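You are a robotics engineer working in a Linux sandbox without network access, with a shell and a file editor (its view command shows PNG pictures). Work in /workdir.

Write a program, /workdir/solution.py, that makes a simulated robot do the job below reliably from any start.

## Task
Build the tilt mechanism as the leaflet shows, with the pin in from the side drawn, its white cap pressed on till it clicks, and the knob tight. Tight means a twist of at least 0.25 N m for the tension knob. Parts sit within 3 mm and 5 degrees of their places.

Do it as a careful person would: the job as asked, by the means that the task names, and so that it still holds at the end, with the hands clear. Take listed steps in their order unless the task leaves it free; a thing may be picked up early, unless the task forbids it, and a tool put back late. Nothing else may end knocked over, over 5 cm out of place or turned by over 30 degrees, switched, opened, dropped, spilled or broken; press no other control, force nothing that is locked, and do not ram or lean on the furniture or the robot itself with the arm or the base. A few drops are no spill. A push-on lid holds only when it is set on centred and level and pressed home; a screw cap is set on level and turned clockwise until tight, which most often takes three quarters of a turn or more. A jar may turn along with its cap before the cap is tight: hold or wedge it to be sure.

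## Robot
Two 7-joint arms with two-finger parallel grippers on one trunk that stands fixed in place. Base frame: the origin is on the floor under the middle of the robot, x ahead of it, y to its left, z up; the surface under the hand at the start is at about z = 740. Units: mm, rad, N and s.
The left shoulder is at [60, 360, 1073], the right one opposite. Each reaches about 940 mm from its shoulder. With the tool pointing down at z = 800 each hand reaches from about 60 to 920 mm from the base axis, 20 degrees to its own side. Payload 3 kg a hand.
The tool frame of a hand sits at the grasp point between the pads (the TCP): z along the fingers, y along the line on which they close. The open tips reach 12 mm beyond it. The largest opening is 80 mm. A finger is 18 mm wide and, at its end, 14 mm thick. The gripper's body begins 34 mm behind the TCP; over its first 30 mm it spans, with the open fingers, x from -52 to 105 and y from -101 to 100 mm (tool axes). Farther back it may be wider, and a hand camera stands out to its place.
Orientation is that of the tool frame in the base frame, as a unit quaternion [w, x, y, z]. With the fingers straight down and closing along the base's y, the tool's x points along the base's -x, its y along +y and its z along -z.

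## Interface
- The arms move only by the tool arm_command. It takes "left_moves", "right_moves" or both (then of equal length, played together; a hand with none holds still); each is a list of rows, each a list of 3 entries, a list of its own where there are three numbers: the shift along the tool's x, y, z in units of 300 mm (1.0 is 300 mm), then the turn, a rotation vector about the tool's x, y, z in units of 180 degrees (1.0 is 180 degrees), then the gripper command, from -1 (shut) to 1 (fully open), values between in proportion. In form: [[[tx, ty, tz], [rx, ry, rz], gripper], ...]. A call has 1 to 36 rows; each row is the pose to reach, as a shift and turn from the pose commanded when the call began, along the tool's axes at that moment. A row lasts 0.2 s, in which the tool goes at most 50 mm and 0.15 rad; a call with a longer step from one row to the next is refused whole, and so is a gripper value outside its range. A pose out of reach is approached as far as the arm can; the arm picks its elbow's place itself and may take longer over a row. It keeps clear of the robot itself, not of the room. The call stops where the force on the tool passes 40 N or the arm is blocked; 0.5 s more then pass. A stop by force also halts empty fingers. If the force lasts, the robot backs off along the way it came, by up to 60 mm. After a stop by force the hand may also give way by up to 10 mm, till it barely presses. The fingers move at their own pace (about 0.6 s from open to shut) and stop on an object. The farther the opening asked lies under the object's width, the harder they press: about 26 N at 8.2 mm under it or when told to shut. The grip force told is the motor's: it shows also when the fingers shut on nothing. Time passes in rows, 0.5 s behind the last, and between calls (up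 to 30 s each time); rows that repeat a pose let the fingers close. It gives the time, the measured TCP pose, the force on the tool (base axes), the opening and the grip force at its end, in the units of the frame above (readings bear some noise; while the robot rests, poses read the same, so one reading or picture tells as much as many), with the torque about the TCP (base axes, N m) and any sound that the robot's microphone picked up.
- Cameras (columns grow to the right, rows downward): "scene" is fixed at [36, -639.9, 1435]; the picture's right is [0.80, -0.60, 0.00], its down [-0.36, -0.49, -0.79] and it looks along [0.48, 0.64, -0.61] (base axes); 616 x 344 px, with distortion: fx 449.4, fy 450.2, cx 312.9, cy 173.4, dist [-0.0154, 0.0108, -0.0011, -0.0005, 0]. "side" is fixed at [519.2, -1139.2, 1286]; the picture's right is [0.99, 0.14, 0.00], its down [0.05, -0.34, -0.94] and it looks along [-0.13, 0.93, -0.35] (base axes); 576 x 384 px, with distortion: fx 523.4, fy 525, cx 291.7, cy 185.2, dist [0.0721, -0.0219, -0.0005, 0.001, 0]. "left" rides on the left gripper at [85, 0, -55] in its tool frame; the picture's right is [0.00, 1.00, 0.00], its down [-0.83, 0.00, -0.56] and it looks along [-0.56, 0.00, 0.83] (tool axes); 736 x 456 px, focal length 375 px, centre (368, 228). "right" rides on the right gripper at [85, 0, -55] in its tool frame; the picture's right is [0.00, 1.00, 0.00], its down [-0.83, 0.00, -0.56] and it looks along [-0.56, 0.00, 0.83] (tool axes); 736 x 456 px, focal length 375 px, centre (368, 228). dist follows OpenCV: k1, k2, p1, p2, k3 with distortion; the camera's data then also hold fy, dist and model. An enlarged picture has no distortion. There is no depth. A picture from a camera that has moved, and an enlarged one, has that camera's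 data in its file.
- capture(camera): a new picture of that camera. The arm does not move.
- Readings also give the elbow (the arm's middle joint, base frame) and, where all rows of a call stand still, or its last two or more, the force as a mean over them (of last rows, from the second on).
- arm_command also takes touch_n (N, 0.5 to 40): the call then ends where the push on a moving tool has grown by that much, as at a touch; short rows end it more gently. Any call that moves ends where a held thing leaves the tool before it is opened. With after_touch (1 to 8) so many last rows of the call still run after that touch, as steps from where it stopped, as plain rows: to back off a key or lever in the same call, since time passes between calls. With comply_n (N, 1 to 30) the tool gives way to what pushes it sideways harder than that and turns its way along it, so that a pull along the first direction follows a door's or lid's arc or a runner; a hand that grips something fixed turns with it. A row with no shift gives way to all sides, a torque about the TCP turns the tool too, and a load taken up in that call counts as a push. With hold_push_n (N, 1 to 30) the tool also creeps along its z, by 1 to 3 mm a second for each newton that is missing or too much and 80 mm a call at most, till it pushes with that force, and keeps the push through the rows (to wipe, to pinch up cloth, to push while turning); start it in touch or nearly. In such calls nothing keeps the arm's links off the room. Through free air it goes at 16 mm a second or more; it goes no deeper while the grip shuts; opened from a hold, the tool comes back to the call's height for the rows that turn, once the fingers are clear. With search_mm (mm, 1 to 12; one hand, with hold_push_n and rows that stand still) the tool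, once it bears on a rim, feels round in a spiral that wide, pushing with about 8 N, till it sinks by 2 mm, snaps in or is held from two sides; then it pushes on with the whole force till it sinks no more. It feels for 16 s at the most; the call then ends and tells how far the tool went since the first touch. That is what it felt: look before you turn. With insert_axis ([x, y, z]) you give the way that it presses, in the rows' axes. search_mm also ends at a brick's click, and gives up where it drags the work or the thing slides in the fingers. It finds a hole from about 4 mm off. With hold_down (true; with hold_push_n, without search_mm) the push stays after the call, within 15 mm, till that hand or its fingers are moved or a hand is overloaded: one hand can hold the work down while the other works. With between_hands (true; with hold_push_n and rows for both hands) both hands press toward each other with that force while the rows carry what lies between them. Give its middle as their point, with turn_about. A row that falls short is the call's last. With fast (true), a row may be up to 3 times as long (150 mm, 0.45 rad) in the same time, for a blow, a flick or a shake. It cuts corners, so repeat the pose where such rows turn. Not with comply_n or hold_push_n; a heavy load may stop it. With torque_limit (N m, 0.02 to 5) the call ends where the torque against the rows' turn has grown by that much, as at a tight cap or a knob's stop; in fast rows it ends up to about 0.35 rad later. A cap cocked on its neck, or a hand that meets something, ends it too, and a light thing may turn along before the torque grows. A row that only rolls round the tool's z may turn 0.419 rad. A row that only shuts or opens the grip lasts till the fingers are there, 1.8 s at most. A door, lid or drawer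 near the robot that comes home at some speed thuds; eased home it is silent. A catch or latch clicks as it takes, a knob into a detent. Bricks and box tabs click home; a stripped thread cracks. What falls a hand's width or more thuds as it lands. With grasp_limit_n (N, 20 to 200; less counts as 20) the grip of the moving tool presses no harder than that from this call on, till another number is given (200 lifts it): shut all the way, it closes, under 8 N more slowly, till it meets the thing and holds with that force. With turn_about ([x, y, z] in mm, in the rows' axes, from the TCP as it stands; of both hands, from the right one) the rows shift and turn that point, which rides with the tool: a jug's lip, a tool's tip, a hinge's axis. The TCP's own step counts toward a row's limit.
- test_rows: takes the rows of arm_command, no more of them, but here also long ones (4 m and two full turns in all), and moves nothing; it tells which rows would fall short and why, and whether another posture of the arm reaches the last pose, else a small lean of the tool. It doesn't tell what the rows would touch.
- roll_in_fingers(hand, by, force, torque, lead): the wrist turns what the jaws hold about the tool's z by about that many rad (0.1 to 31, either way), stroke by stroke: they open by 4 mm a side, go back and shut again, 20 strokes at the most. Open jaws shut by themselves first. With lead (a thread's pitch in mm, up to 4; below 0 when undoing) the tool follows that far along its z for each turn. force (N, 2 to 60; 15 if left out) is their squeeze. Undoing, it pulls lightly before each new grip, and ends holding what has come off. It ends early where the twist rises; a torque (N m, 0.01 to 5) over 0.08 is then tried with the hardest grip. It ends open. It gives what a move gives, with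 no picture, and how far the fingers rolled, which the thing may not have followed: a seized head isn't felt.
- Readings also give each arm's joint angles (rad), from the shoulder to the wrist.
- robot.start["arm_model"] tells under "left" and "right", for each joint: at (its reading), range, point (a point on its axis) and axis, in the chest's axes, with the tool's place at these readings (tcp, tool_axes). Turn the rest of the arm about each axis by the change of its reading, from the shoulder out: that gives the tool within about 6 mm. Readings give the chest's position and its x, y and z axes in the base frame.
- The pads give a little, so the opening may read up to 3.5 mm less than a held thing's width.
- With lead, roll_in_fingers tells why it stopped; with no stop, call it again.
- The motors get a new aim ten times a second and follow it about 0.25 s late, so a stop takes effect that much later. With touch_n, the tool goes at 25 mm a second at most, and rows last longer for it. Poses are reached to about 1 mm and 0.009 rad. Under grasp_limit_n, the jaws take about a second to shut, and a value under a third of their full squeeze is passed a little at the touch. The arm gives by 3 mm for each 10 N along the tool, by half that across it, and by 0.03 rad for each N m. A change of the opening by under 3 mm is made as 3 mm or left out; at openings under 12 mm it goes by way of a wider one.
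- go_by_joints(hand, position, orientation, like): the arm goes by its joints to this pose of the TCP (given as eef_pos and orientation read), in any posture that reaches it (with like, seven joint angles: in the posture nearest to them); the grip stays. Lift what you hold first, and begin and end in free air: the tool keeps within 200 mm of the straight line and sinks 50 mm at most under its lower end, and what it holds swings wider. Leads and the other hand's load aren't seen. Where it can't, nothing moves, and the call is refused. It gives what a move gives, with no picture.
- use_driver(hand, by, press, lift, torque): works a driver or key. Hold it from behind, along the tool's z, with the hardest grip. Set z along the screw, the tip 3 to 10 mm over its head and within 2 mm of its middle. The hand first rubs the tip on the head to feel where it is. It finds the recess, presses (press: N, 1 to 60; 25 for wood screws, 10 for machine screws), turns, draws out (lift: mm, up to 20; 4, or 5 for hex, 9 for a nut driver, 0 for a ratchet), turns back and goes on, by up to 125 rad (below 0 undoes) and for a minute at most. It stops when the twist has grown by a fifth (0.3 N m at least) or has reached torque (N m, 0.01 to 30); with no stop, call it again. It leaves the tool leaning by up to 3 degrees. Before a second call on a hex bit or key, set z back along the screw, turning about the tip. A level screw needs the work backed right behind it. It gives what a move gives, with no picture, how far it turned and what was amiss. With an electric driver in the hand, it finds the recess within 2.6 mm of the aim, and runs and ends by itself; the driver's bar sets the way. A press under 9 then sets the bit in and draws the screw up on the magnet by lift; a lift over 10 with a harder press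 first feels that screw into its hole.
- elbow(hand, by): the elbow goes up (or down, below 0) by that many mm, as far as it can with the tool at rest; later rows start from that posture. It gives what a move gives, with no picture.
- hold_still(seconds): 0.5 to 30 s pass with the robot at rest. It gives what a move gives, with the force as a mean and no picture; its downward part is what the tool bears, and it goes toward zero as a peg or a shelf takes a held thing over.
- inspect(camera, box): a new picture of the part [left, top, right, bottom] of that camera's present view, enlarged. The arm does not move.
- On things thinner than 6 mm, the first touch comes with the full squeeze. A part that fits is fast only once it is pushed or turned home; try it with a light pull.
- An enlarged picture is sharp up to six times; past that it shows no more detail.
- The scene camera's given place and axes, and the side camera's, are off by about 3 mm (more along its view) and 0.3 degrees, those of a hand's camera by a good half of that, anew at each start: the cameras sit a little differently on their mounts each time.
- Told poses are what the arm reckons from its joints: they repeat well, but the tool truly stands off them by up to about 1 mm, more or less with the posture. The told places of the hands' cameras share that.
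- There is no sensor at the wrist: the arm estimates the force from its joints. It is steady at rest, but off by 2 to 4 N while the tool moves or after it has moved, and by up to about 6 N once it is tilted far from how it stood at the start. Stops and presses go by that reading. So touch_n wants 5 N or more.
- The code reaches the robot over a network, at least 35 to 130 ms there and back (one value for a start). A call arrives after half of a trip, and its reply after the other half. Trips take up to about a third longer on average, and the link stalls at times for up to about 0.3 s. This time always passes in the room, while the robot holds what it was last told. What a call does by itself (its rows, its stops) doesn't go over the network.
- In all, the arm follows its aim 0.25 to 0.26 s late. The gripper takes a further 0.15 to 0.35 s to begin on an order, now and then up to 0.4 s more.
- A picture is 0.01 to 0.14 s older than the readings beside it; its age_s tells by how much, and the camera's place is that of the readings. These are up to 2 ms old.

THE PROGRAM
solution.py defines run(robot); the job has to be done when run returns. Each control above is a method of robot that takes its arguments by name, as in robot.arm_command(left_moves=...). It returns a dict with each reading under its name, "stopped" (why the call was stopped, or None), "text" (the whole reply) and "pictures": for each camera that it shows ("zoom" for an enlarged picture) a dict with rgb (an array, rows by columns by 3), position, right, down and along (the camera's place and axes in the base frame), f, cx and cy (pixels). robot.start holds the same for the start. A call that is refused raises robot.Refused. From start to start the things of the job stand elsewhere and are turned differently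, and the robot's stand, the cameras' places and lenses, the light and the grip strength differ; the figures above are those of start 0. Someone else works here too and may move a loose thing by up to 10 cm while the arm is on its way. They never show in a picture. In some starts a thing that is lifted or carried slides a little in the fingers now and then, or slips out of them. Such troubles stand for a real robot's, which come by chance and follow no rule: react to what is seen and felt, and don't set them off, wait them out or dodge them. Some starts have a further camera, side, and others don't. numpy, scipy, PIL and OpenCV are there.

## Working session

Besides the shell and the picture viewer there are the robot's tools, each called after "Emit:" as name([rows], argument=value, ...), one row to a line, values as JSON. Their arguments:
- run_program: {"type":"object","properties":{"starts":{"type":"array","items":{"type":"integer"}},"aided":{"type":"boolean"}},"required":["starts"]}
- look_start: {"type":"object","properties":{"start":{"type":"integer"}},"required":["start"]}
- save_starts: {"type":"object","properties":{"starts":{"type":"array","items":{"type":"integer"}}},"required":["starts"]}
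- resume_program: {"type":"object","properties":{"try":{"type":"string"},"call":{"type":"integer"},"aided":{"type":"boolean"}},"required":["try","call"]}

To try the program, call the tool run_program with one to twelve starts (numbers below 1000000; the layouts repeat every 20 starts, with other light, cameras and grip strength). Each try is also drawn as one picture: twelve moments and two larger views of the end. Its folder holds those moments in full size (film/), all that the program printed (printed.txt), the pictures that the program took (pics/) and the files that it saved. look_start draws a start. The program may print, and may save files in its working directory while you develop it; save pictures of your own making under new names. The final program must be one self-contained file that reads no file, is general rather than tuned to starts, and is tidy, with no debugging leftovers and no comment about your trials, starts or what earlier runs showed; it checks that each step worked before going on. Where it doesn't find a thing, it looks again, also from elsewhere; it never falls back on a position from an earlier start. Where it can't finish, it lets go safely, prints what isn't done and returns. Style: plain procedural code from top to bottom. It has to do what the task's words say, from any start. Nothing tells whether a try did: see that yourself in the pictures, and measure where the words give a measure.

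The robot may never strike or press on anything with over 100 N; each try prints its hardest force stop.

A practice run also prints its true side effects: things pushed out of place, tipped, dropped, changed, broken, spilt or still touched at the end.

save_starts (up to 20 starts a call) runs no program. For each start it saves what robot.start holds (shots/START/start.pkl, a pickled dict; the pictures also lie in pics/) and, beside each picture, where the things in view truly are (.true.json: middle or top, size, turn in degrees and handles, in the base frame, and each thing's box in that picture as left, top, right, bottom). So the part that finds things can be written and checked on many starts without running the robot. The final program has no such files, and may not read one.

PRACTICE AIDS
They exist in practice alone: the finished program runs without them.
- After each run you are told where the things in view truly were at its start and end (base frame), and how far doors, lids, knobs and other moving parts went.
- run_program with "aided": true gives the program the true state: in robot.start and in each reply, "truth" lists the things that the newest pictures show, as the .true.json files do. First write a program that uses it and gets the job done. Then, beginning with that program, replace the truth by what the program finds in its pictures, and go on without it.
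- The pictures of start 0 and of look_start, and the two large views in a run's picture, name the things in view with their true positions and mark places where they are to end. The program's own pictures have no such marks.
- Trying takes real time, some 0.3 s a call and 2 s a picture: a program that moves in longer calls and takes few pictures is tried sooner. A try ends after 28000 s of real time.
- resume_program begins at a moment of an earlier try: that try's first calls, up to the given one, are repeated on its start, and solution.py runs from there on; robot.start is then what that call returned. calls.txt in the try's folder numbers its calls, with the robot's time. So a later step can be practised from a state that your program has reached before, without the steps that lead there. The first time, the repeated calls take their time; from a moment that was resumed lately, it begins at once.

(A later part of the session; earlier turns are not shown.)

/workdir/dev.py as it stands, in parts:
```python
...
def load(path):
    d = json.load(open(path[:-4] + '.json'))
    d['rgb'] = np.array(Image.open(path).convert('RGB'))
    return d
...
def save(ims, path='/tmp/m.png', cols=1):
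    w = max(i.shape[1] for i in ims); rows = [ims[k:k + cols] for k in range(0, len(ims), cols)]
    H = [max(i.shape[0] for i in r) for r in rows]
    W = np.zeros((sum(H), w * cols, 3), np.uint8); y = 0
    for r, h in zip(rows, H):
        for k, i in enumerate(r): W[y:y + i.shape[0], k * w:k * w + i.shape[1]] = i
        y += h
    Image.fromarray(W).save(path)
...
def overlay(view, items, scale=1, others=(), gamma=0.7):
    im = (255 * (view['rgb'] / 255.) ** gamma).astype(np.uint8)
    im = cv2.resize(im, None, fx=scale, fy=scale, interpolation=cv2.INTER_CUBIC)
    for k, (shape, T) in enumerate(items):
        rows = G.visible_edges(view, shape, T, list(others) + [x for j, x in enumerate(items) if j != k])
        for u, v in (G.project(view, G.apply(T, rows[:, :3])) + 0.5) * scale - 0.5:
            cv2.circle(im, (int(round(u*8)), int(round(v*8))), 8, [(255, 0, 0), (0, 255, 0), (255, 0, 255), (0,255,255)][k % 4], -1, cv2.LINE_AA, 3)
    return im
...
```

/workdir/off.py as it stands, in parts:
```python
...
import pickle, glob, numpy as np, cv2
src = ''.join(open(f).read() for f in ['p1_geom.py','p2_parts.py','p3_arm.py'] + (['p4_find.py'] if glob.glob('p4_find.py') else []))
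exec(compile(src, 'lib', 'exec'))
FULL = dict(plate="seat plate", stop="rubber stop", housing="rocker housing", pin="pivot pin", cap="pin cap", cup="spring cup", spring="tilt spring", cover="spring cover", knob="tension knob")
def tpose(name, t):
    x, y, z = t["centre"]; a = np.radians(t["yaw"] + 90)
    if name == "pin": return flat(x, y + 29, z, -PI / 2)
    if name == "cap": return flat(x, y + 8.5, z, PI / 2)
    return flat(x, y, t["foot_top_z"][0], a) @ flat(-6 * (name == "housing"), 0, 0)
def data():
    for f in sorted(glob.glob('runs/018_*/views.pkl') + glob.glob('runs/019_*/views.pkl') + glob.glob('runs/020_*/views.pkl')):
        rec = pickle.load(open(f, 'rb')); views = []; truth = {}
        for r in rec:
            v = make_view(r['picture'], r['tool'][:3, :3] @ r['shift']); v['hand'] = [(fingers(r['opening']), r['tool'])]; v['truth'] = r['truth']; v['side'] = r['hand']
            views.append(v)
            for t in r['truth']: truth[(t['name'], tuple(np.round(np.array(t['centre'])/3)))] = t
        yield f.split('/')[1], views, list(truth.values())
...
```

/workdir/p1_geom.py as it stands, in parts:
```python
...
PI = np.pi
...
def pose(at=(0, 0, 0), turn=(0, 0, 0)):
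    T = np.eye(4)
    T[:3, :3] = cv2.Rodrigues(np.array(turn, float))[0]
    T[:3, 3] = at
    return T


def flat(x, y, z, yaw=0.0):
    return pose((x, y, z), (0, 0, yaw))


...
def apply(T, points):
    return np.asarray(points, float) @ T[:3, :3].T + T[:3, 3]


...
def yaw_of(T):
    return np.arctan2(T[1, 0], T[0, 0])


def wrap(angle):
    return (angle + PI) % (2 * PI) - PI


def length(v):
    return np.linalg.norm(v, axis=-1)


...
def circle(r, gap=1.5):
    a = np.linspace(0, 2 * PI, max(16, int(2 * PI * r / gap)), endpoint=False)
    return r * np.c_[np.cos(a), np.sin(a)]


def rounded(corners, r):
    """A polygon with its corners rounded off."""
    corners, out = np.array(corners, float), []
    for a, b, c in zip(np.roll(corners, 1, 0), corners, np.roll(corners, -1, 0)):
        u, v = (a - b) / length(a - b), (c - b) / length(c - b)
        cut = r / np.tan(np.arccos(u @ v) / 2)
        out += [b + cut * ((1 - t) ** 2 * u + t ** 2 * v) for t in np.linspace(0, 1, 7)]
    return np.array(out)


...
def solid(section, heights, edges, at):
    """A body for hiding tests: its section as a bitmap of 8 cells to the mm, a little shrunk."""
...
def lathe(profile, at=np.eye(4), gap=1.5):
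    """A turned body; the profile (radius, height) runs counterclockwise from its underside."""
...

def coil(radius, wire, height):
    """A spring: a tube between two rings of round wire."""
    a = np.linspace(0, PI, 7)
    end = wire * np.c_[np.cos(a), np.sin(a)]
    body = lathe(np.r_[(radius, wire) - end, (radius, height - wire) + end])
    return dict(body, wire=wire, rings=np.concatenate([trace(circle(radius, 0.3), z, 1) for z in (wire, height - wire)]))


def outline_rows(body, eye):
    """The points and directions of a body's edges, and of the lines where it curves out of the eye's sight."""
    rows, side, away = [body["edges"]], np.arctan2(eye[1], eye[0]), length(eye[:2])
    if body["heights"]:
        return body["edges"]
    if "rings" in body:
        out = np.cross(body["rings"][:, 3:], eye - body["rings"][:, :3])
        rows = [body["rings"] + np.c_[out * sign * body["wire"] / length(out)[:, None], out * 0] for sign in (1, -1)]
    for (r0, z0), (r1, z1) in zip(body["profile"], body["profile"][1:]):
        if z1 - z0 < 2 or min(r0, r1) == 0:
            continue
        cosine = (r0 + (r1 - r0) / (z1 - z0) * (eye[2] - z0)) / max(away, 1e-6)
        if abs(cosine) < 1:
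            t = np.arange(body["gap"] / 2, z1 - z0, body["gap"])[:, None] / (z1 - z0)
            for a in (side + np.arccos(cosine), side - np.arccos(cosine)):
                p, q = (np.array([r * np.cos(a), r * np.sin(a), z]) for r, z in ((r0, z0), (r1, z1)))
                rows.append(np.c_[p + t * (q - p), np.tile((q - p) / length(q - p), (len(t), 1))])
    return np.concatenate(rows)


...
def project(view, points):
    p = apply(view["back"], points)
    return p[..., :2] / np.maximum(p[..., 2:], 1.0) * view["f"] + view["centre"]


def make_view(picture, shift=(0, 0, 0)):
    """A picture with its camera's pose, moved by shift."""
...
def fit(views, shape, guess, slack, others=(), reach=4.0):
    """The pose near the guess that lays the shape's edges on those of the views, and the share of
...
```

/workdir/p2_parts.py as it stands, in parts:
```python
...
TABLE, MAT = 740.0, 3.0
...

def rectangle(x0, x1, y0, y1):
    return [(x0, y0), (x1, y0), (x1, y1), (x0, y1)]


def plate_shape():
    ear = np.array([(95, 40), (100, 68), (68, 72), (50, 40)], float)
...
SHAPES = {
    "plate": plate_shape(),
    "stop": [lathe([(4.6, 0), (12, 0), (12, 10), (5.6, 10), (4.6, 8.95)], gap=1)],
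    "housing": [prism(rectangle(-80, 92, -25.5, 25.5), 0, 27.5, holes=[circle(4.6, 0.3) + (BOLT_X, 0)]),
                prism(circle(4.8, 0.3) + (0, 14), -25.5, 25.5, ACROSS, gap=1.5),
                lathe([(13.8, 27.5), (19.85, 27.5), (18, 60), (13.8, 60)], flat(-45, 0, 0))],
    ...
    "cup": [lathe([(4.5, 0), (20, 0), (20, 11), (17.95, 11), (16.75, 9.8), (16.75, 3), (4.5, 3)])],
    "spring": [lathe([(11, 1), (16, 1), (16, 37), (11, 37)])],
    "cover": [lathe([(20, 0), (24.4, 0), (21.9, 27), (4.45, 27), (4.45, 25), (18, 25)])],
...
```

View /tmp/m.png

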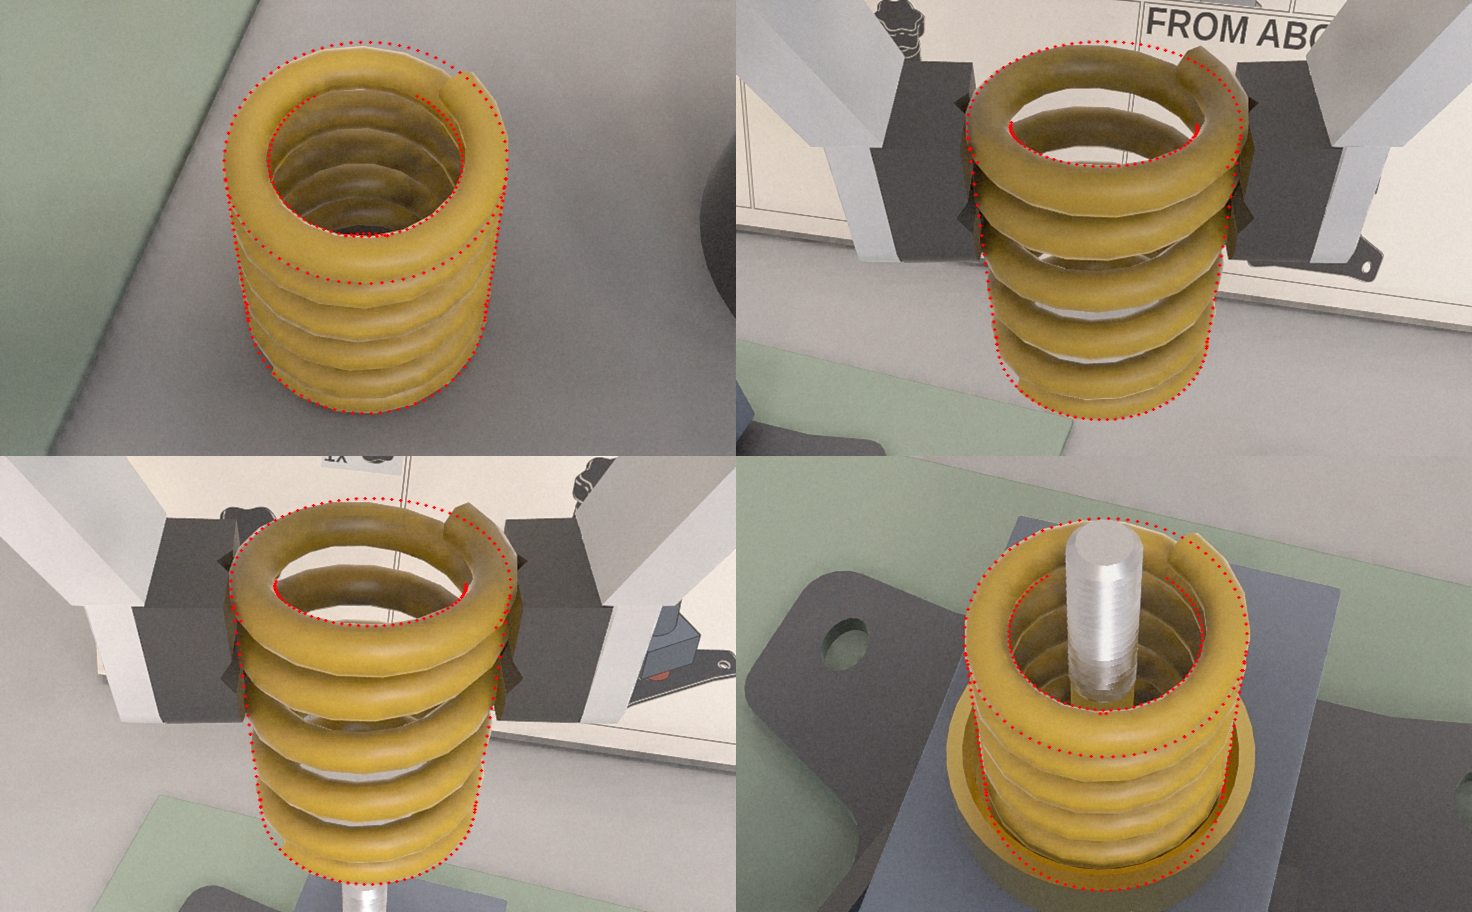

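```bash
cd /workdir && python - <<'E'
s = open('p1_geom.py').read()
a = s.index('def coil('); b = s.index('def outline_rows')
s = s[:a] + '''def coil(radius, wire, turns, heights):
    """A spring, whose wire is at these heights after these turns; a thin tube stands in for hiding tests."""
    t = np.arange(0, turns[-1], 0.02)
    line = np.c_[radius * np.cos(2 * PI * t), radius * np.sin(2 * PI * t), np.interp(t, turns, heights)]
    along = np.gradient(line, axis=0)
    rows = np.c_[line, along / length(along)[:, None]]
    tube = rectangle(radius - wire / 2, radius + wire / 2, heights[0], heights[-1] - 1)
    return dict(solid(np.array(tube), None, [rows], np.eye(4)), wire=wire)


''' + s[b:]
a = s.index('    rows, side, away = [body["edges"]]'); b = s.index('    for (r0, z0), (r1, z1) in zip(body["profile"]')
s = s[:a] + '''    rows, side, away = [body["edges"]], np.arctan2(eye[1], eye[0]), length(eye[:2])
    if body["heights"]:
        return rows[0]
    if "wire" in body:
        out = np.cross(rows[0][:, 3:], eye - rows[0][:, :3])
        out = np.c_[out * body["wire"] / length(out)[:, None], out * 0]
        return np.r_[rows[0] + out, rows[0] - out]
''' + s[b:]
s = s.replace('''def rounded(corners''', '''def rectangle(x0, x1, y0, y1):
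    return [(x0, y0), (x1, y0), (x1, y1), (x0, y1)]


def rounded(corners''')
open('p1_geom.py', 'w').write(s)
s = open('p2_parts.py').read()
s = s.replace('''def rectangle(x0, x1, y0, y1):
    return [(x0, y0), (x1, y0), (x1, y1), (x0, y1)]


''', '')
open('p2_parts.py', 'w').write(s)
E
cat > t8.py <<'E'
from off import *
import dev, itertools
P = 'runs/014_start3/pics/%d_zoom.png'
V = [make_view(dev.load(P % n)) for n in (289, 299, 304, 313)]
G = [flat(688.,-101.8,739), flat(688,-102,870), flat(687,50,860), flat(687,50.1,787.5)]
def mk(R=13.5, w=2.5, N=6.5, e=1.0, p=2.5): return [coil(R, w, [0, e, N - e, N], [2.5, 2.5 + p, 37.5 - p, 37.5])]
res = []
for N, e, p in itertools.product((5.5, 6.5), (0.75, 1.0), (1.5, 2.5, 3.5)):
    sh = mk(N=N, e=e, p=p)
    out = [max((fit([v], sh, g @ flat(0,0,0,a), [1,1,1,.003,.003,.4], reach=3) for a in np.arange(0, 6.2, PI/4)), key=lambda r: r[1]) for v, g in zip(V[:2], G)]
    res.append((round(np.mean([o[1] for o in out]),3), N, e, p, [np.r_[o[0][:3,3], np.degrees(yaw_of(o[0]))].round(1).tolist() for o in out]))
for r in sorted(res)[::-1][:6]: print(r)
_, N, e, p, o = max(res); sh = mk(N=N, e=e, p=p); ims = []
for v, g in zip(V, G):
    T, s = max((fit([v], sh, g @ flat(0,0,0,a), [2,2,2,.03,.03,.4], reach=3) for a in np.arange(0, 6.2, PI/4)), key=lambda r: r[1]); print(T[:3,3], np.degrees(T[:2,2]), np.degrees(yaw_of(T)), s)
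    ims.append(dev.overlay(v, [(sh, T)])[::-1, ::-1])
dev.save(ims, cols=2)
E
time python t8.py
```

```text
(np.float64(0.749), 5.5, 0.75, 1.5, [[687.8, -101.8, 738.6, 146.1], [687.5, -102.2, 870.0, 143.0]])
(np.float64(0.711), 5.5, 1.0, 3.5, [[687.4, -101.9, 739.1, 148.5], [687.1, -102.2, 871.1, 175.3]])
(np.float64(0.654), 5.5, 0.75, 2.5, [[687.4, -102.0, 738.9, 135.6], [686.7, -102.4, 871.0, 135.6]])
(np.float64(0.613), 5.5, 1.0, 2.5, [[688.1, -101.8, 737.4, 111.8], [687.5, -102.2, 870.2, 164.1]])
(np.float64(0.511), 5.5, 1.0, 1.5, [[688.4, -101.7, 736.9, 105.4], [688.4, -102.1, 869.4, -142.7]])
(np.float64(0.497), 5.5, 0.75, 3.5, [[686.9, -102.1, 739.8, 106.6], [685.5, -102.8, 871.7, 78.0]])
[ 687.97 -101.79  738.03] [-0.4  -0.11] 126.8157113871627 0.6676829268292683
[ 687.58 -102.23  870.09] [-0.38  0.03] 143.6898589974615 0.8352490421455939
[685.77  49.65 860.28] [2.36 0.41] 143.7887174704126 0.7969348659003831
[688.02  50.46 786.72] [-0.03 -0.01] 134.07658671184376 0.5589123867069486
real	0m12.608s
user	0m11.588s
sys	0m0.973s
```

View /tmp/m.png

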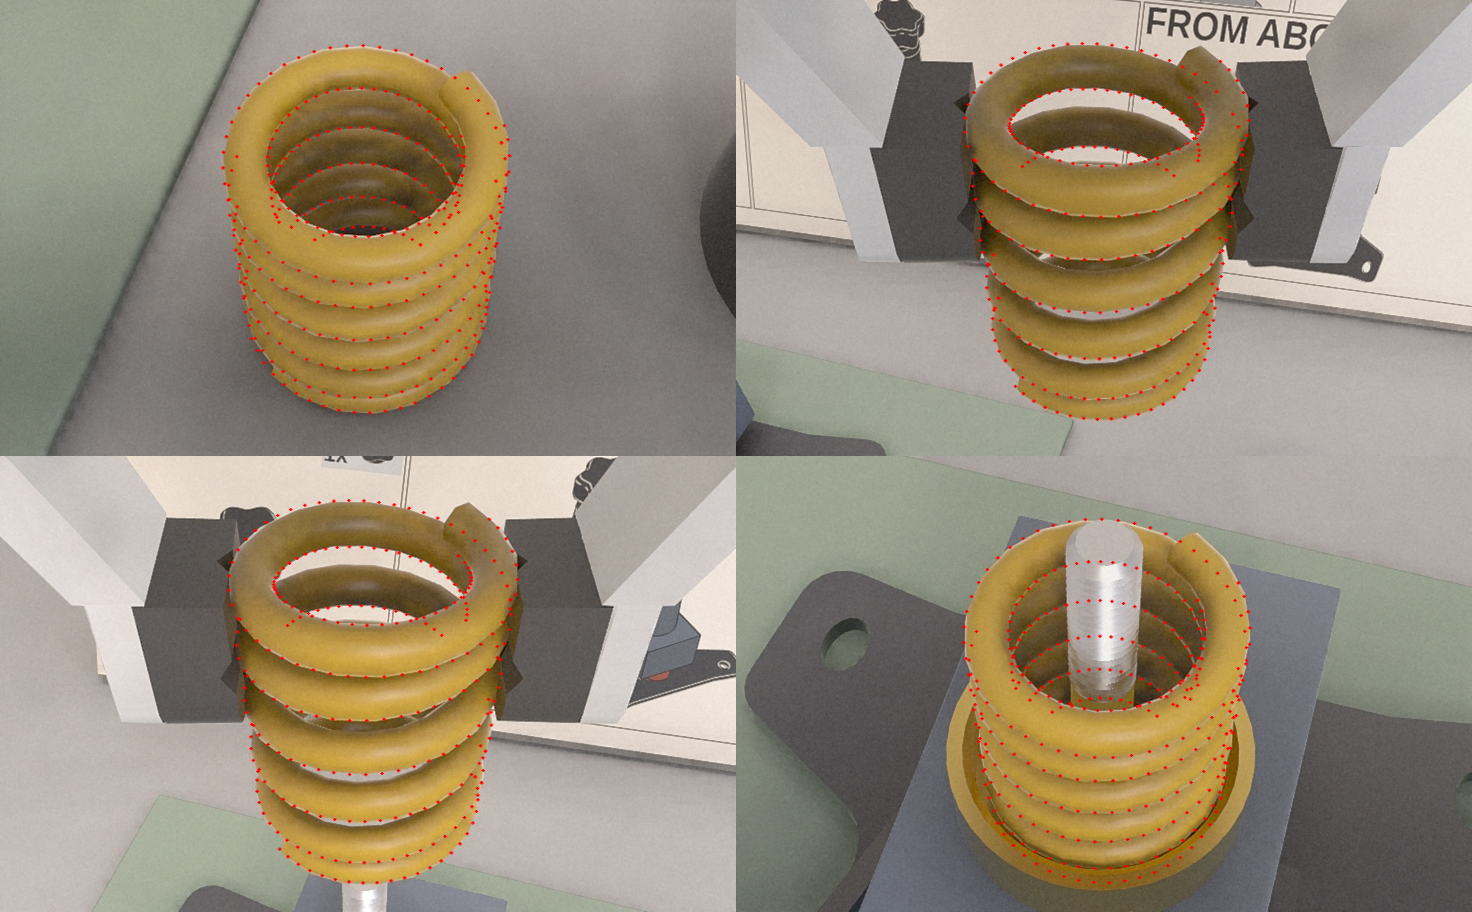

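```bash
cd /workdir && cat > t8.py <<'E'
from off import *
import dev, itertools
P = 'runs/014_start3/pics/%d_zoom.png'
V = [make_view(dev.load(P % n)) for n in (289, 299, 304)]
G = [flat(687.6,-101.8,739.2, np.radians(147)), flat(687.5,-102.2,870, np.radians(147)), flat(685.8,49.7,860.3)@pose(turn=(0,.04,0))@flat(0,0,0,np.radians(147))]
def mk(R, w, e, p, H): return [coil(R, w, [0, e, 5.5 - e, 5.5], [2.5, 2.5 + p, H - p, H])]
res = []
for prm in itertools.product((13.3,13.45,13.6), (2.3,2.45), (0.7, 0.8, 0.9), (1.3, 1.7, 2.1, 2.5), (37.5,)):
    sh = mk(*prm)
    out = [fit([v], sh, g, [1,1,1,.003,.003,.05], reach=1.5) for v, g in zip(V, G)]
    res.append((round(np.mean([o[1] for o in out]),3), prm, [np.r_[o[0][:3,3], np.degrees(yaw_of(o[0]))].round(1).tolist() for o in out]))
for r in sorted(res)[::-1][:6]: print(r)
E
time python t8.py
```

```text
(np.float64(0.788), (13.45, 2.45, 0.8, 2.1, 37.5), [[687.3, -102.0, 739.3, 146.6], [686.9, -102.4, 870.6, 147.0], [685.2, 49.6, 860.9, 147.6]])
(np.float64(0.783), (13.3, 2.45, 0.8, 2.1, 37.5), [[686.7, -102.2, 740.4, 146.0], [686.4, -102.5, 871.0, 146.4], [684.7, 49.4, 861.4, 147.0]])
(np.float64(0.773), (13.6, 2.45, 0.8, 2.1, 37.5), [[687.9, -101.8, 738.2, 147.0], [687.4, -102.2, 870.2, 147.1], [685.6, 49.8, 860.5, 148.3]])
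(np.float64(0.764), (13.6, 2.45, 0.8, 1.7, 37.5), [[688.2, -101.7, 737.7, 147.4], [687.9, -102.1, 869.7, 147.4], [686.1, 49.9, 859.9, 149.0]])
(np.float64(0.763), (13.3, 2.45, 0.8, 2.5, 37.5), [[686.5, -102.3, 740.8, 145.6], [686.1, -102.6, 871.5, 145.6], [684.2, 49.3, 861.9, 146.1]])
(np.float64(0.762), (13.45, 2.45, 0.7, 1.3, 37.5), [[687.4, -102.0, 739.3, 146.4], [687.1, -102.3, 870.4, 144.7], [685.4, 49.6, 860.7, 144.0]])
real	0m10.232s
user	0m9.115s
sys	0m1.267s
```

```bash
cd /workdir && python - <<'E'
s = open('p2_parts.py').read()
s = s.replace('"spring": [lathe([(11, 1), (16, 1), (16, 37), (11, 37)])],', '"spring": [coil(13.45, 2.45, (0, 0.8, 4.7, 5.5), (2.5, 4.6, 35.4, 37.5))],')
open('p2_parts.py', 'w').write(s)
E
cat > t9.py <<'E'
from off import *
import dev
COLOURS = dict(table=(0, 0, 0), dark=(0.02, 0.06, -0.7), red=(0.77, -0.25, -0.3), blue=(-0.09, 0.17, -0.35), gold=(0.23, -0.7, -0.15), wood=(0.25, -0.33, -0.2), green=(-0.1, -0.1, -0.05), white=(0.04, -0.04, 0.5))
SHOW = np.array([(128,128,128),(0,0,0),(255,0,0),(0,0,255),(255,220,0),(160,90,30),(0,200,0),(255,255,255)], np.uint8)
ims = []
for k, (run, views, truth) in enumerate(data()):
    if k % 3 != 1: continue
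    for v in views[2:4]:
        grey = np.median(v['soft'].reshape(-1, 3), 0) + 4
        r, g, b = np.moveaxis(np.log((v['soft'] + 4) / grey), 2, 0)
        tone = np.stack([r - g, b - g, (r + g + b) / 3], 2)
        lab = np.argmin([length((tone - c) / (1, 1, 5)) for c in COLOURS.values()], 0)
        ims.append(cv2.resize(SHOW[lab][::-1, ::-1], None, fx=.62, fy=.62, interpolation=cv2.INTER_AREA))
dev.save(ims, cols=4)
E
python t9.py
```

```text
(no output)
```

View /tmp/m.png

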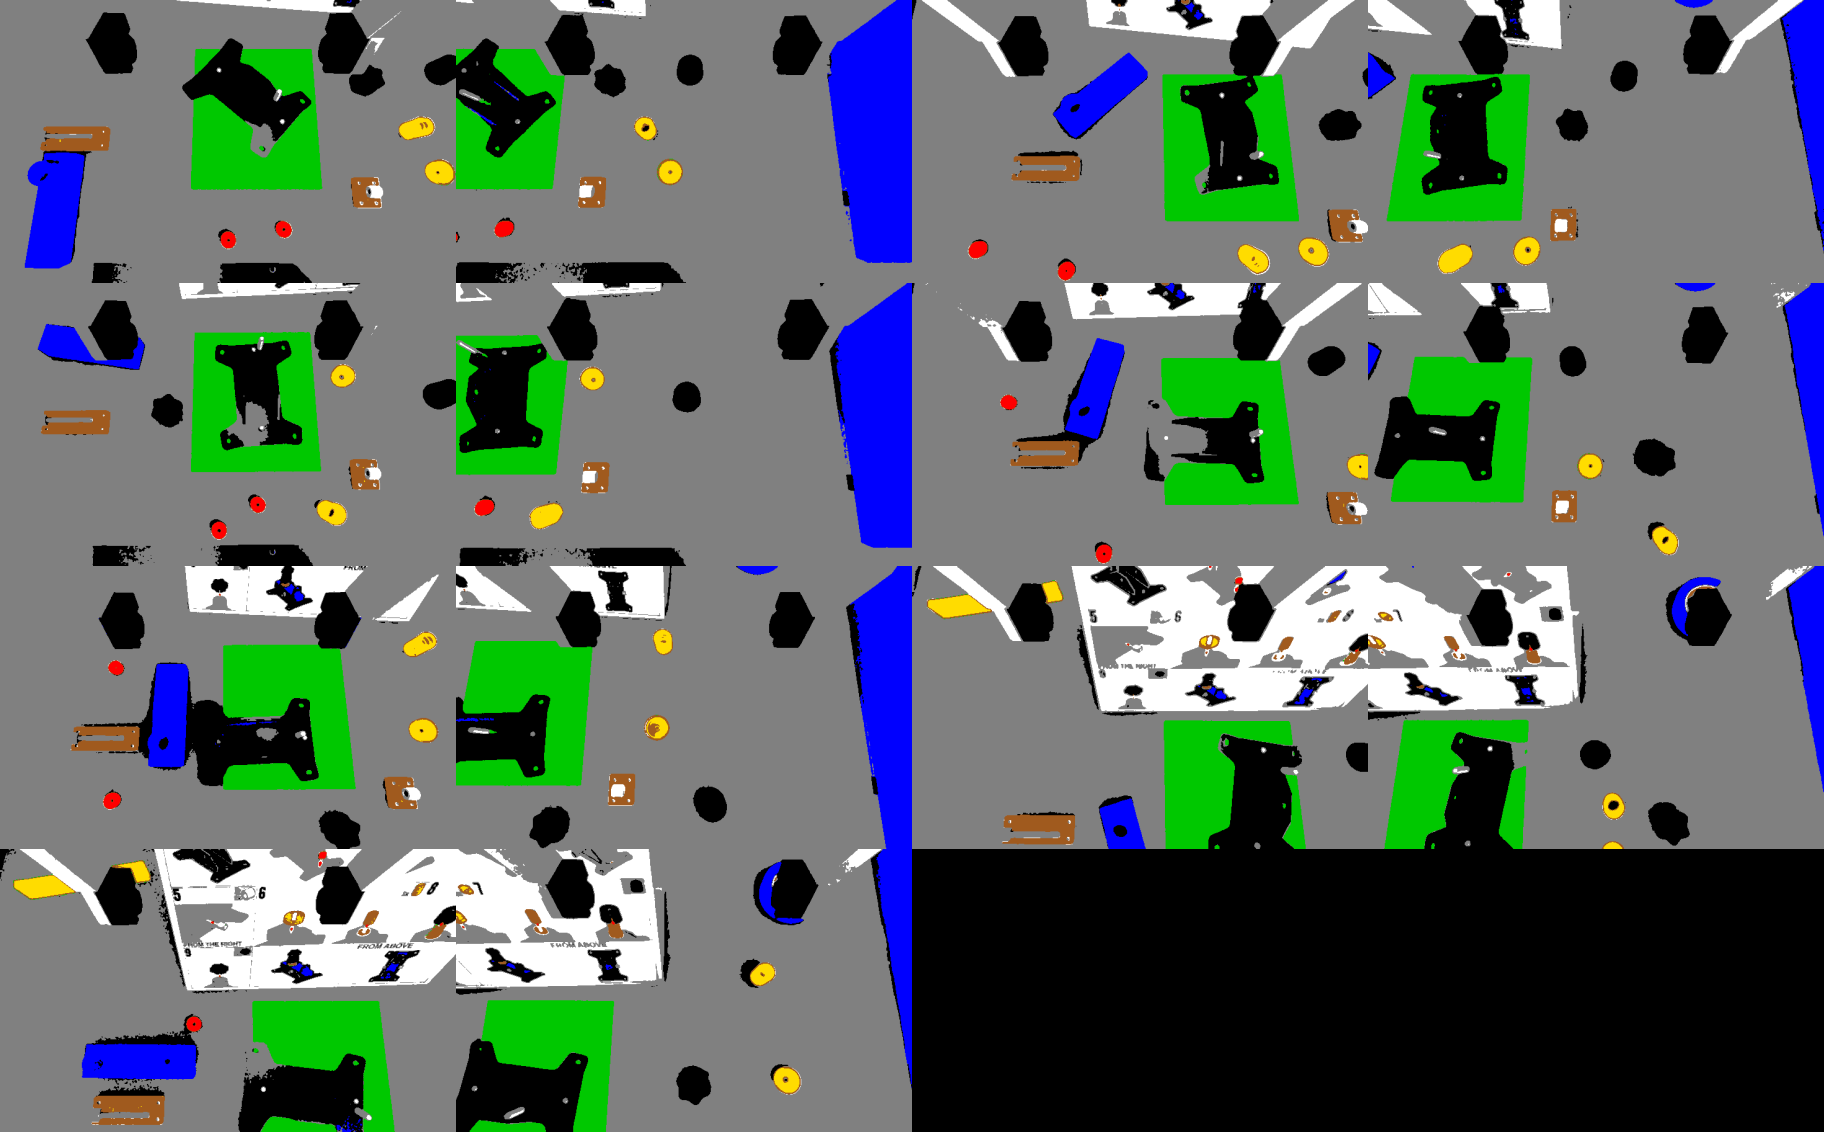

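```bash
cd /workdir && cat > p4_find.py <<'E'


# ---------------------------------------------------------------- finding things on the table

CELL = 3.0
GRID = np.stack(np.meshgrid(np.arange(150, 1150, CELL), np.arange(-650, 750, CELL), indexing="ij"), -1)


def colour_map(view, grey):
    """The number of the nearest of COLOURS for each pixel, given the table's grey; -1 where the hand hides it."""
    r, g, b = np.moveaxis(np.log((view["soft"] + 4) / (grey + 4)), 2, 0)
    tone = np.stack([r - g, b - g, (r + g + b) / 3], 2)
    labels = np.argmin([length((tone - colour) / (1, 1, 5)) for colour in COLOURS.values()], 0).astype(np.float32)
    for shape, T in view["hand"]:
        for body in shape:
            hull = cv2.convexHull(project(view, apply(T @ body["at"], body["edges"][:, :3])).astype(np.int32))
            cv2.polylines(cv2.fillConvexPoly(labels, hull, -1), [hull], True, -1, 24)
    return labels


def footprint(view, colour, heights):
    """Over GRID: 1 where the view shows the colour at all of these heights, -1 where not, 0 where it can't tell."""
    layers = []
    for z in heights:
        uv = project(view, np.dstack([GRID, np.full(GRID.shape[:2], TABLE + z)])).astype(np.float32)
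        seen = cv2.remap(view["labels"], uv, None, cv2.INTER_NEAREST, borderValue=-1)
        layers.append(np.where(seen == list(COLOURS).index(colour), 1, np.where(seen < 0, 0, -1)))
    return np.min(layers, 0).astype(np.float32)


def leaflet_cells(view):
    """The cells of GRID that the leaflet covers or hides."""
    return np.maximum.accumulate(cv2.blur(np.maximum(footprint(view, "white", [0]), 0), (15, 15)) > 0.4, 0)


def sightings(view, name):
    """Rough poses, best first, at which the view shows the colour and the outline of a thing."""
    look = LOOKS[name]
    cells = footprint(view, look.colour, look.heights) * ~view["leaflet"]
    half = int(length(look.outline).max() / CELL) + 5
    yaws, scores = np.linspace(0, PI, look.yaws, endpoint=False), []
    for yaw in yaws:
        corners = (look.outline @ flat(0, 0, 0, yaw)[:2, :2].T / CELL + half)[:, ::-1]
        body = cv2.fillPoly(np.zeros((2 * half + 1,) * 2, np.uint8), [np.round(corners * 16).astype(np.int32)], 1, shift=4)
        rim = cv2.dilate(body, np.ones((3, 3)), iterations=3) - body
        scores.append(cv2.filter2D(cells, -1, body / body.sum() - rim / rim.sum(), borderType=cv2.BORDER_CONSTANT))
    best, found = np.max(scores, 0), []
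    while len(found) < 3 and best.max() > 0.9:
        i, j = np.unravel_index(best.argmax(), best.shape)
        found.append((best.max(), flat(*GRID[i, j], TABLE, yaws[np.argmax([score[i, j] for score in scores])])))
        best[length(GRID - GRID[i, j]) < half * CELL] = 0
    return found
E
cat >> p2_parts.py <<'E'

# Colours as log(red / green), log(blue / green) and log(brightness), against the bare table.
COLOURS = dict(table=(0, 0, 0), dark=(0.02, 0.06, -0.7), red=(0.77, -0.25, -0.3), blue=(-0.09, 0.17, -0.35),
               gold=(0.23, -0.7, -0.15), wood=(0.25, -0.33, -0.2), green=(-0.1, -0.1, -0.05), white=(0.04, -0.04, 0.5))


def looks(colour, outline, heights, yaws=1):
    return SimpleNamespace(colour=colour, outline=np.array(outline, float), heights=heights, yaws=yaws)


LOOKS = {
    "mat": looks("green", rectangle(-130, 130, -110, 110), [MAT], 36),
    "plate": looks("dark", SHAPES["plate"][0]["section"], [MAT + 2], 45),
    "stop": looks("red", circle(12), [0, 10]),
    "housing": looks("blue", rectangle(-86, 86, -25.5, 25.5), [0, 27], 45),
    "pin cradle": looks("wood", rectangle(-57, 57, -20, 20), [0, 11], 36),
    "cap cradle": looks("wood", rectangle(-20, 20, -24, 24), [0, 11], 18),
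    "cup": looks("gold", circle(20), [0, 11]),
    "spring": looks("gold", circle(16), [2, 38]),
    "cover": looks("dark", circle(23), [0, 27]),
    "knob": looks("dark", circle(24), [12, 27]),
}
E
cat > t10.py <<'E'
from off import *
import time
R = {}
for run, views, truth in data():
    pin = np.array([t for t in truth if t['name'] == 'pivot pin'][0]['centre'])
    tp = {n: [tpose(n, t) for t in truth if t['name'] == FULL[n]] for n in FULL}
    tp['mat'] = [flat(*(pin[:2] + (48, -313)), 740)]; tp['pin cradle'] = [flat(pin[0], pin[1] - 15, 740, PI/2)]; tp['cap cradle'] = [flat(*(pin[:2] - (88, 492)), 740, PI/2)]
    tp['housing'] = [T @ flat(6, 0, 0) for T in tp['housing']]
    for k, v in enumerate(views[:4]):
        t0 = time.time()
        v['labels'] = colour_map(v, np.median(views[2 + k % 2]['soft'].reshape(-1, 3), 0)); v['leaflet'] = leaflet_cells(v)
        for n in LOOKS:
            for s, T in sightings(v, n):
                d = [T[:2, 3] - U[:2, 3] for U in tp[n]]; i = np.argmin(length(d))
                good = length(d[i]) < 15
                R.setdefault((n, good), []).append((s, *d[i], np.degrees(wrap(2 * (yaw_of(T) - yaw_of(tp[n][i]))) / 2) if LOOKS[n].yaws > 1 else 0))
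print(time.time() - t0)
for k in sorted(R):
    a = np.array(R[k]); print(k, len(a), 'score', np.percentile(a[:, 0], [0, 10, 50, 90, 100]), *(('err med', np.median(a[:, 1:], 0), '90%', np.percentile(np.abs(a[:, 1:] - np.median(a[:, 1:], 0)), 90, axis=0), 'max', np.abs(a[:, 1:]).max(0)) if k[1] else ()))
E
time python t10.py
```

```text
1.7348241806030273
('cap cradle', np.False_) 39 score [0.9  0.95 1.13 1.28 1.31]
('cap cradle', np.True_) 59 score [0.91 0.99 1.11 1.2  1.26] err med [-3. -2.  0.] 90% [ 3.  3. 10.] max [ 6.  6. 10.]
('cover', np.False_) 122 score [0.9  0.92 1.05 1.75 1.82]
('cover', np.True_) 33 score [1.02 1.32 1.71 1.79 1.81] err med [-1.  0.  0.] 90% [4. 3. 0.] max [8. 7. 0.]
('cup', np.False_) 45 score [0.9  0.99 1.23 1.44 1.5 ]
('cup', np.True_) 42 score [0.94 1.14 1.25 1.36 1.51] err med [-2. -2.  0.] 90% [2.9 3.  0. ] max [6. 6. 0.]
('housing', np.False_) 19 score [0.9  0.92 0.99 1.26 1.38]
('housing', np.True_) 27 score [0.95 1.17 1.67 1.73 1.76] err med [-1.  1.  0.] 90% [3. 3. 2.] max [6. 4. 5.]
('knob', np.False_) 127 score [0.9  0.92 1.03 1.75 1.89]
('knob', np.True_) 40 score [0.97 1.08 1.68 1.78 1.86] err med [-2.5  1.5  0. ] 90% [6.5 6.5 0. ] max [ 9. 14.  0.]
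('mat', np.False_) 1 score [1.07 1.07 1.07 1.07 1.07]
('mat', np.True_) 37 score [0.91 0.98 1.15 1.36 1.8 ] err med [-2.  1.  0.] 90% [3.  3.4 0. ] max [10. 10.  5.]
('pin cradle', np.False_) 1 score [1.24 1.24 1.24 1.24 1.24]
('pin cradle', np.True_) 24 score [0.91 1.09 1.2  1.31 1.35] err med [-1. 10.  0.] 90% [3. 2. 5.] max [11. 14.  5.]
('plate', np.False_) 14 score [0.91 0.91 0.94 0.97 1.05]
('plate', np.True_) 49 score [0.96 1.09 1.45 1.72 1.85] err med [0. 0. 0.] 90% [3. 3. 2.] max [4. 5. 3.]
('spring', np.False_) 20 score [0.91 0.97 1.15 1.72 1.78]
('spring', np.True_) 33 score [0.93 0.93 1.2  1.36 1.38] err med [-1. -2.  0.] 90% [3.8 2.8 0. ] max [4. 5. 0.]
('stop', np.True_) 90 score [0.9  1.12 1.26 1.35 1.41] err med [-2. -1.  0.] 90% [2.1 3.  0. ] max [6. 5. 0.]
real	2m25.217s
user	2m20.982s
sys	0m1.531s
```

```bash
cd /workdir && cut -c1-420 runs/015_start3/printed.txt | head -50; grep -n "def run" -A60 runs/017_start3/solution.py | head -70
```

```text
   fit 001 other share 0.75 at [ 381.09  419.05 1000.09] yaw 179.8 moved [-1.19 -0.64 -0.3  -0.03 -0.03  0.06]
   fit 002 other share 0.68 at [688.82  51.13 862.07] yaw -162.5 moved [ 0.96 -1.44  0.13  0.02 -0.03 -0.02]
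      [3 t=351.1] r n=0 [688.7  52.5 861.6] F [ 0.3  0.3 -2.5] M [-0.08 -0.05 -0.07] o 68.5 g 0.2 E [ 313. -205. 1209.] q [ 0.53  0.89  0.08  1.26 -0.09  0.99  0.33] {'hand': 'right', 'by': 6.28, 'force': 20, 'torque': 0.35, 'lead': 1.25} fingers rolled: 6.283 | strokes: 4
time_s: 351.1
left_eef_pos: [379.9, 419.7, 999.8]
left_orientation: [-0.001, 0.001, 1.0, 0.001]
left_force: [-1.9, 2.3, -2.0]
left_mean force: [-1.91, 2.31, -1.93]
left_torque: [-0.21, -0.09, -0.19]
left_opening: 30.0
left_finger_force: 0.0
left_joint angles: [0.0, -0.628, -0.197, 2.85, -0.148, 0.916, -0.072]
left_elbow: [-59.9, 375.9, 1376.3]
right_eef_pos: [688.7, 52.5, 861.6]
right_orientation: [0.003, -0.15, 0.989, -0.006]
right_force: [0.3, 0.3, -2.5]
right_mean force: [0.24, 0.46, -2.56]
right_torque: [-0.08, -0.05, -0.07]
right_opening: 68.5
right_finger_force: 0.2
right_joint angles: [0.529, 0.888, 0.079, 1.262, -0.089, 0.995, 0.328]
right_elbow: [313.0, -205.0, 1209.0]
chest position: [0.0, 0.0, 1073.0]
chest axes: [[1.0, 0.0, 0.0], [0.0, 1.0, 0.0], [0.0, 0.0, 1.0]]
fingers rolled: 6.283
strokes: 4
dict_keys(['stopped', 'text', 'time_s', 'left_eef_pos', 'left_orientation', 'left_force', 'left_mean force', 'left_torque', 'left_opening', 'left_finger_force', 'left_joint angles', 'left_elbow', 'right_eef_pos', 'right_orientation', 'right_force', 'right_mean force', 'right_torque', 'right_opening', 'right_finger_force', 'right_joint angles', 'right_elbow', 'chest position', 'chest axes', 'fingers rolled', 'strokes'
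   TRUTH seat plate [639.0, 51.0, 791.0] -89.0 0 [743.0, 839.0] 
   TRUTH spring cup [689.0, 52.0, 790.0] -74.0 0 [785.0, 796.0] 
   TRUTH tilt spring [688.0, 52.0, 808.0] 156.0 0 [788.0, 828.0] 
   TRUTH spring cover [689.0, 53.0, 817.0] 89.0 0 [804.0, 831.0] 
   TRUTH tension knob [689.0, 52.0, 850.0] -13.0 0 [836.0, 864.0] 
      [6 t=421.5] r n=0 [688.8  52.9 858.1] F [ 1.2 -0.8 -2. ] M [ 0.01  0.01 -0.14] o 69.5 g 0.1 E [ 322. -217. 1205.] q [ 0.44  0.9   0.2   1.26 -0.21  0.99 -0.31] {'hand': 'right', 'by': 15, 'force': 20, 'torque': 0.35, 'lead': 1.25} fingers rolled: 14.992 | strokes: 7
   TRUTH seat plate [639.0, 51.0, 791.0] -89.0 0 [743.0, 839.0] 
   TRUTH spring cup [689.0, 52.0, 790.0] -74.0 0 [785.0, 796.0] 
   TRUTH tilt spring [688.0, 52.0, 808.0] 156.0 0 [788.0, 828.0] 
   TRUTH spring cover [689.0, 53.0, 817.0] 89.0 0 [804.0, 831.0] 
   TRUTH tension knob [689.0, 52.0, 847.0] -153.0 0 [833.0, 861.0] 
      [8 t=489.2] r n=0 [688.6  52.3 855.8] F [ 1.4  0.9 -1.7] M [-0.24 -0.03 -0.09] o 68.5 g 0.1 E [ 325. -221. 1203.] q [ 0.42  0.91  0.24  1.25 -0.23  1.   -0.48] {'hand': 'right', 'by': 15, 'force': 20, 'torque': 0.35, 'lead': 1.25} fingers rolled: 12.654 | strokes: 7 | stopped: the twist at the wrist rose to the torque asked for
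   TRUTH seat plate [639.0, 51.0, 791.0] -89.0 0 [743.0, 839.0] 
   TRUTH spring cup [688.0, 52.0, 790.0] -74.0 0 [785.0, 796.0] 
   TRUTH tilt spring [688.0, 51.0, 808.0] 156.0 0 [788.0, 828.0] 
   TRUTH spring cover [689.0, 52.0, 817.0] 89.0 0 [804.0, 831.0] 
   TRUTH tension knob [689.0, 52.0, 845.0] 157.0 0 [831.0, 859.0] 
      [10 t=504.2] r n=0 [688.6  52.3 855.5] F [ 0.4 -1.  -1. ] M [-0.11 -0.05 -0.07] o 69.5 g 0.1 E [ 323. -216. 1203.] q [ 0.45  0.91  0.19  1.25 -0.18  1.01 -0.22] {'hand': 'right', 'by': 15, 'force': 20, 'torque': 0.35, 'lead': 1.25} fingers rolled: 0.175 | strokes: 2 | stopped: the twist at the wrist rose to the torque asked for
   TRUTH seat plate [639.0, 51.0, 791.0] -89.0 0 [743.0, 839.0] 
   TRUTH spring cup [688.0, 52.0, 790.0] -74.0 0 [785.0, 796.0] 
   TRUTH tilt spring [688.0, 51.0, 808.0] 156.0 0 [788.0, 828.0] 
   TRUTH spring cover [689.0, 52.0, 817.0] 89.0 0 [804.0, 831.0] 
   TRUTH tension knob [689.0, 52.0, 845.0] 140.0 0 [831.0, 859.0] 
532:def run(robot):
533-    begin(robot)
534-    state.jaws = dict(left=30, right=68)
535-    K = true_pose("knob")
536-    now = np.arctan2(-tool("right")[0, 1], tool("right")[1, 1])
537-    k = round((now - yaw_of(K)) / (PI / 3))
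538-    go("right", down(tool("right")[:3, 3], yaw_of(K) + k * PI / 3))
539-    base = np.mean([call("hold_still", seconds=0.5)["right_torque"][2] for _ in range(3)])
540-    set_jaws("right", 50); set_jaws("right", 0, 20); set_jaws("right", 0)
541-    for i in range(14):
542-        call("arm_command", right_moves=[[[0, 0, 0], [0, 0, a / PI], -1] for a in (0, 0, 0.05, 0.1, 0.15, 0.15)], hold_push_n=22)
543-        T = tool("right")
544-        M = [call("capture", camera="right") and 0][:0] + [call("hold_still", seconds=0.5)["right_torque"][2] - base for _ in range(6)]
545-        t = {t["name"]: t for t in call("capture", camera="right")["truth"]}
546-        print(i, "yaw %.1f" % np.degrees(np.arctan2(-T[0, 1], T[1, 1])), "Mz", np.array(M), np.mean(M).round(2), state.reading["right_mean force"], t["tension knob"]["yaw"], t["seat plate"]["yaw"], t["tension knob"]["yaw"] - t["seat plate"]["yaw"], t["tension knob"]["centre"])
547-
548-
549-# ================= development only
550-import os as _os
551-_fit, _call, _count = fit, call, [0, 0]
552-np.set_printoptions(precision=2, suppress=True, linewidth=200)
553-
554-
555-def fit(views, shape, guess, slack, others=(), reach=4.0):
556-    T, share = _fit(views, shape, guess, slack, others, reach)
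557-    name = next((k for k, v in SHAPES.items() if v is shape), "other")
558-    if getattr(state, "quiet", False):
559-        return T, share
560-    _count[0] += 1
561-    print(f"   fit {_count[0]:03d} {name} share {share:.2f} at", T[:3, 3], "yaw %.1f" % np.degrees(yaw_of(T)),
562-          "moved", six(inv(guess) @ T) * (1, 1, 1, 57.3, 57.3, 57.3))
563-    for k, view in enumerate(views):
564-        im = (255 * (view["rgb"] / 255) ** 0.7).astype(np.uint8).copy()
565-        for u, v in project(view, apply(T, visible_edges(view, shape, T, others)[:, :3])):
566-            cv2.circle(im, (int(u * 8), int(v * 8)), 8, (255, 0, 255), -1, cv2.LINE_AA, 3)
567-        im = im[::-1, ::-1, ::-1].copy()
568-        cv2.putText(im, f"{_count[0]:03d} {name} {share:.2f}", (5, 20), 0, 0.7, (0, 255, 255), 2)
569-        cv2.imwrite(f"fit_{_count[0]:03d}_{k}.jpg", im)
570-    return T, share
571-
572-
573-def call(control, **arguments):
574-    r = _call(control, **arguments)
575-    _count[1] += 1
576-    if control not in ("capture", "inspect", "test_rows"):
577-        extra = [l for l in r["text"].split("\n") if not l.startswith(("left_", "right_", "chest", "time_s", "left joints", "right joints", "truth"))]
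578-        for h in [h for h in SIDE if h + "_moves" in arguments or arguments.get("hand") == h]:
579-            print(f"      [{_count[1]} t={r['time_s']:.1f}] {h[0]} n={len(arguments.get(h + '_moves', []))}", np.array(r[h + "_eef_pos"]), "F", np.array(r[h + "_force"]),
580-                  "M", np.array(r[h + "_torque"]), "o", r[h + "_opening"], "g", r[h + "_finger_force"], "E", np.array(r[h + "_elbow"]).round(), "q", np.array(r[h + "_joint angles"]),
581-                  {k: v for k, v in arguments.items() if not k.endswith("moves") and k not in ("position", "orientation", "like")} or "", " | ".join(extra)[:400])
582-    return r
583-
584-
585-def truth(*names):
586-    for t in call("capture", camera="side" if "side" in state.robot.start["pictures"] else "scene").get("truth", []):
587-        if not names or any(n in t["name"] for n in names):
588-            print("   TRUTH", t["name"], t["centre"], t["yaw"], t["tilt"], t["foot_top_z"], {k: v for k, v in t.items() if k not in ("name", "centre", "yaw", "tilt", "foot_top_z", "size", "box")} or "")
```

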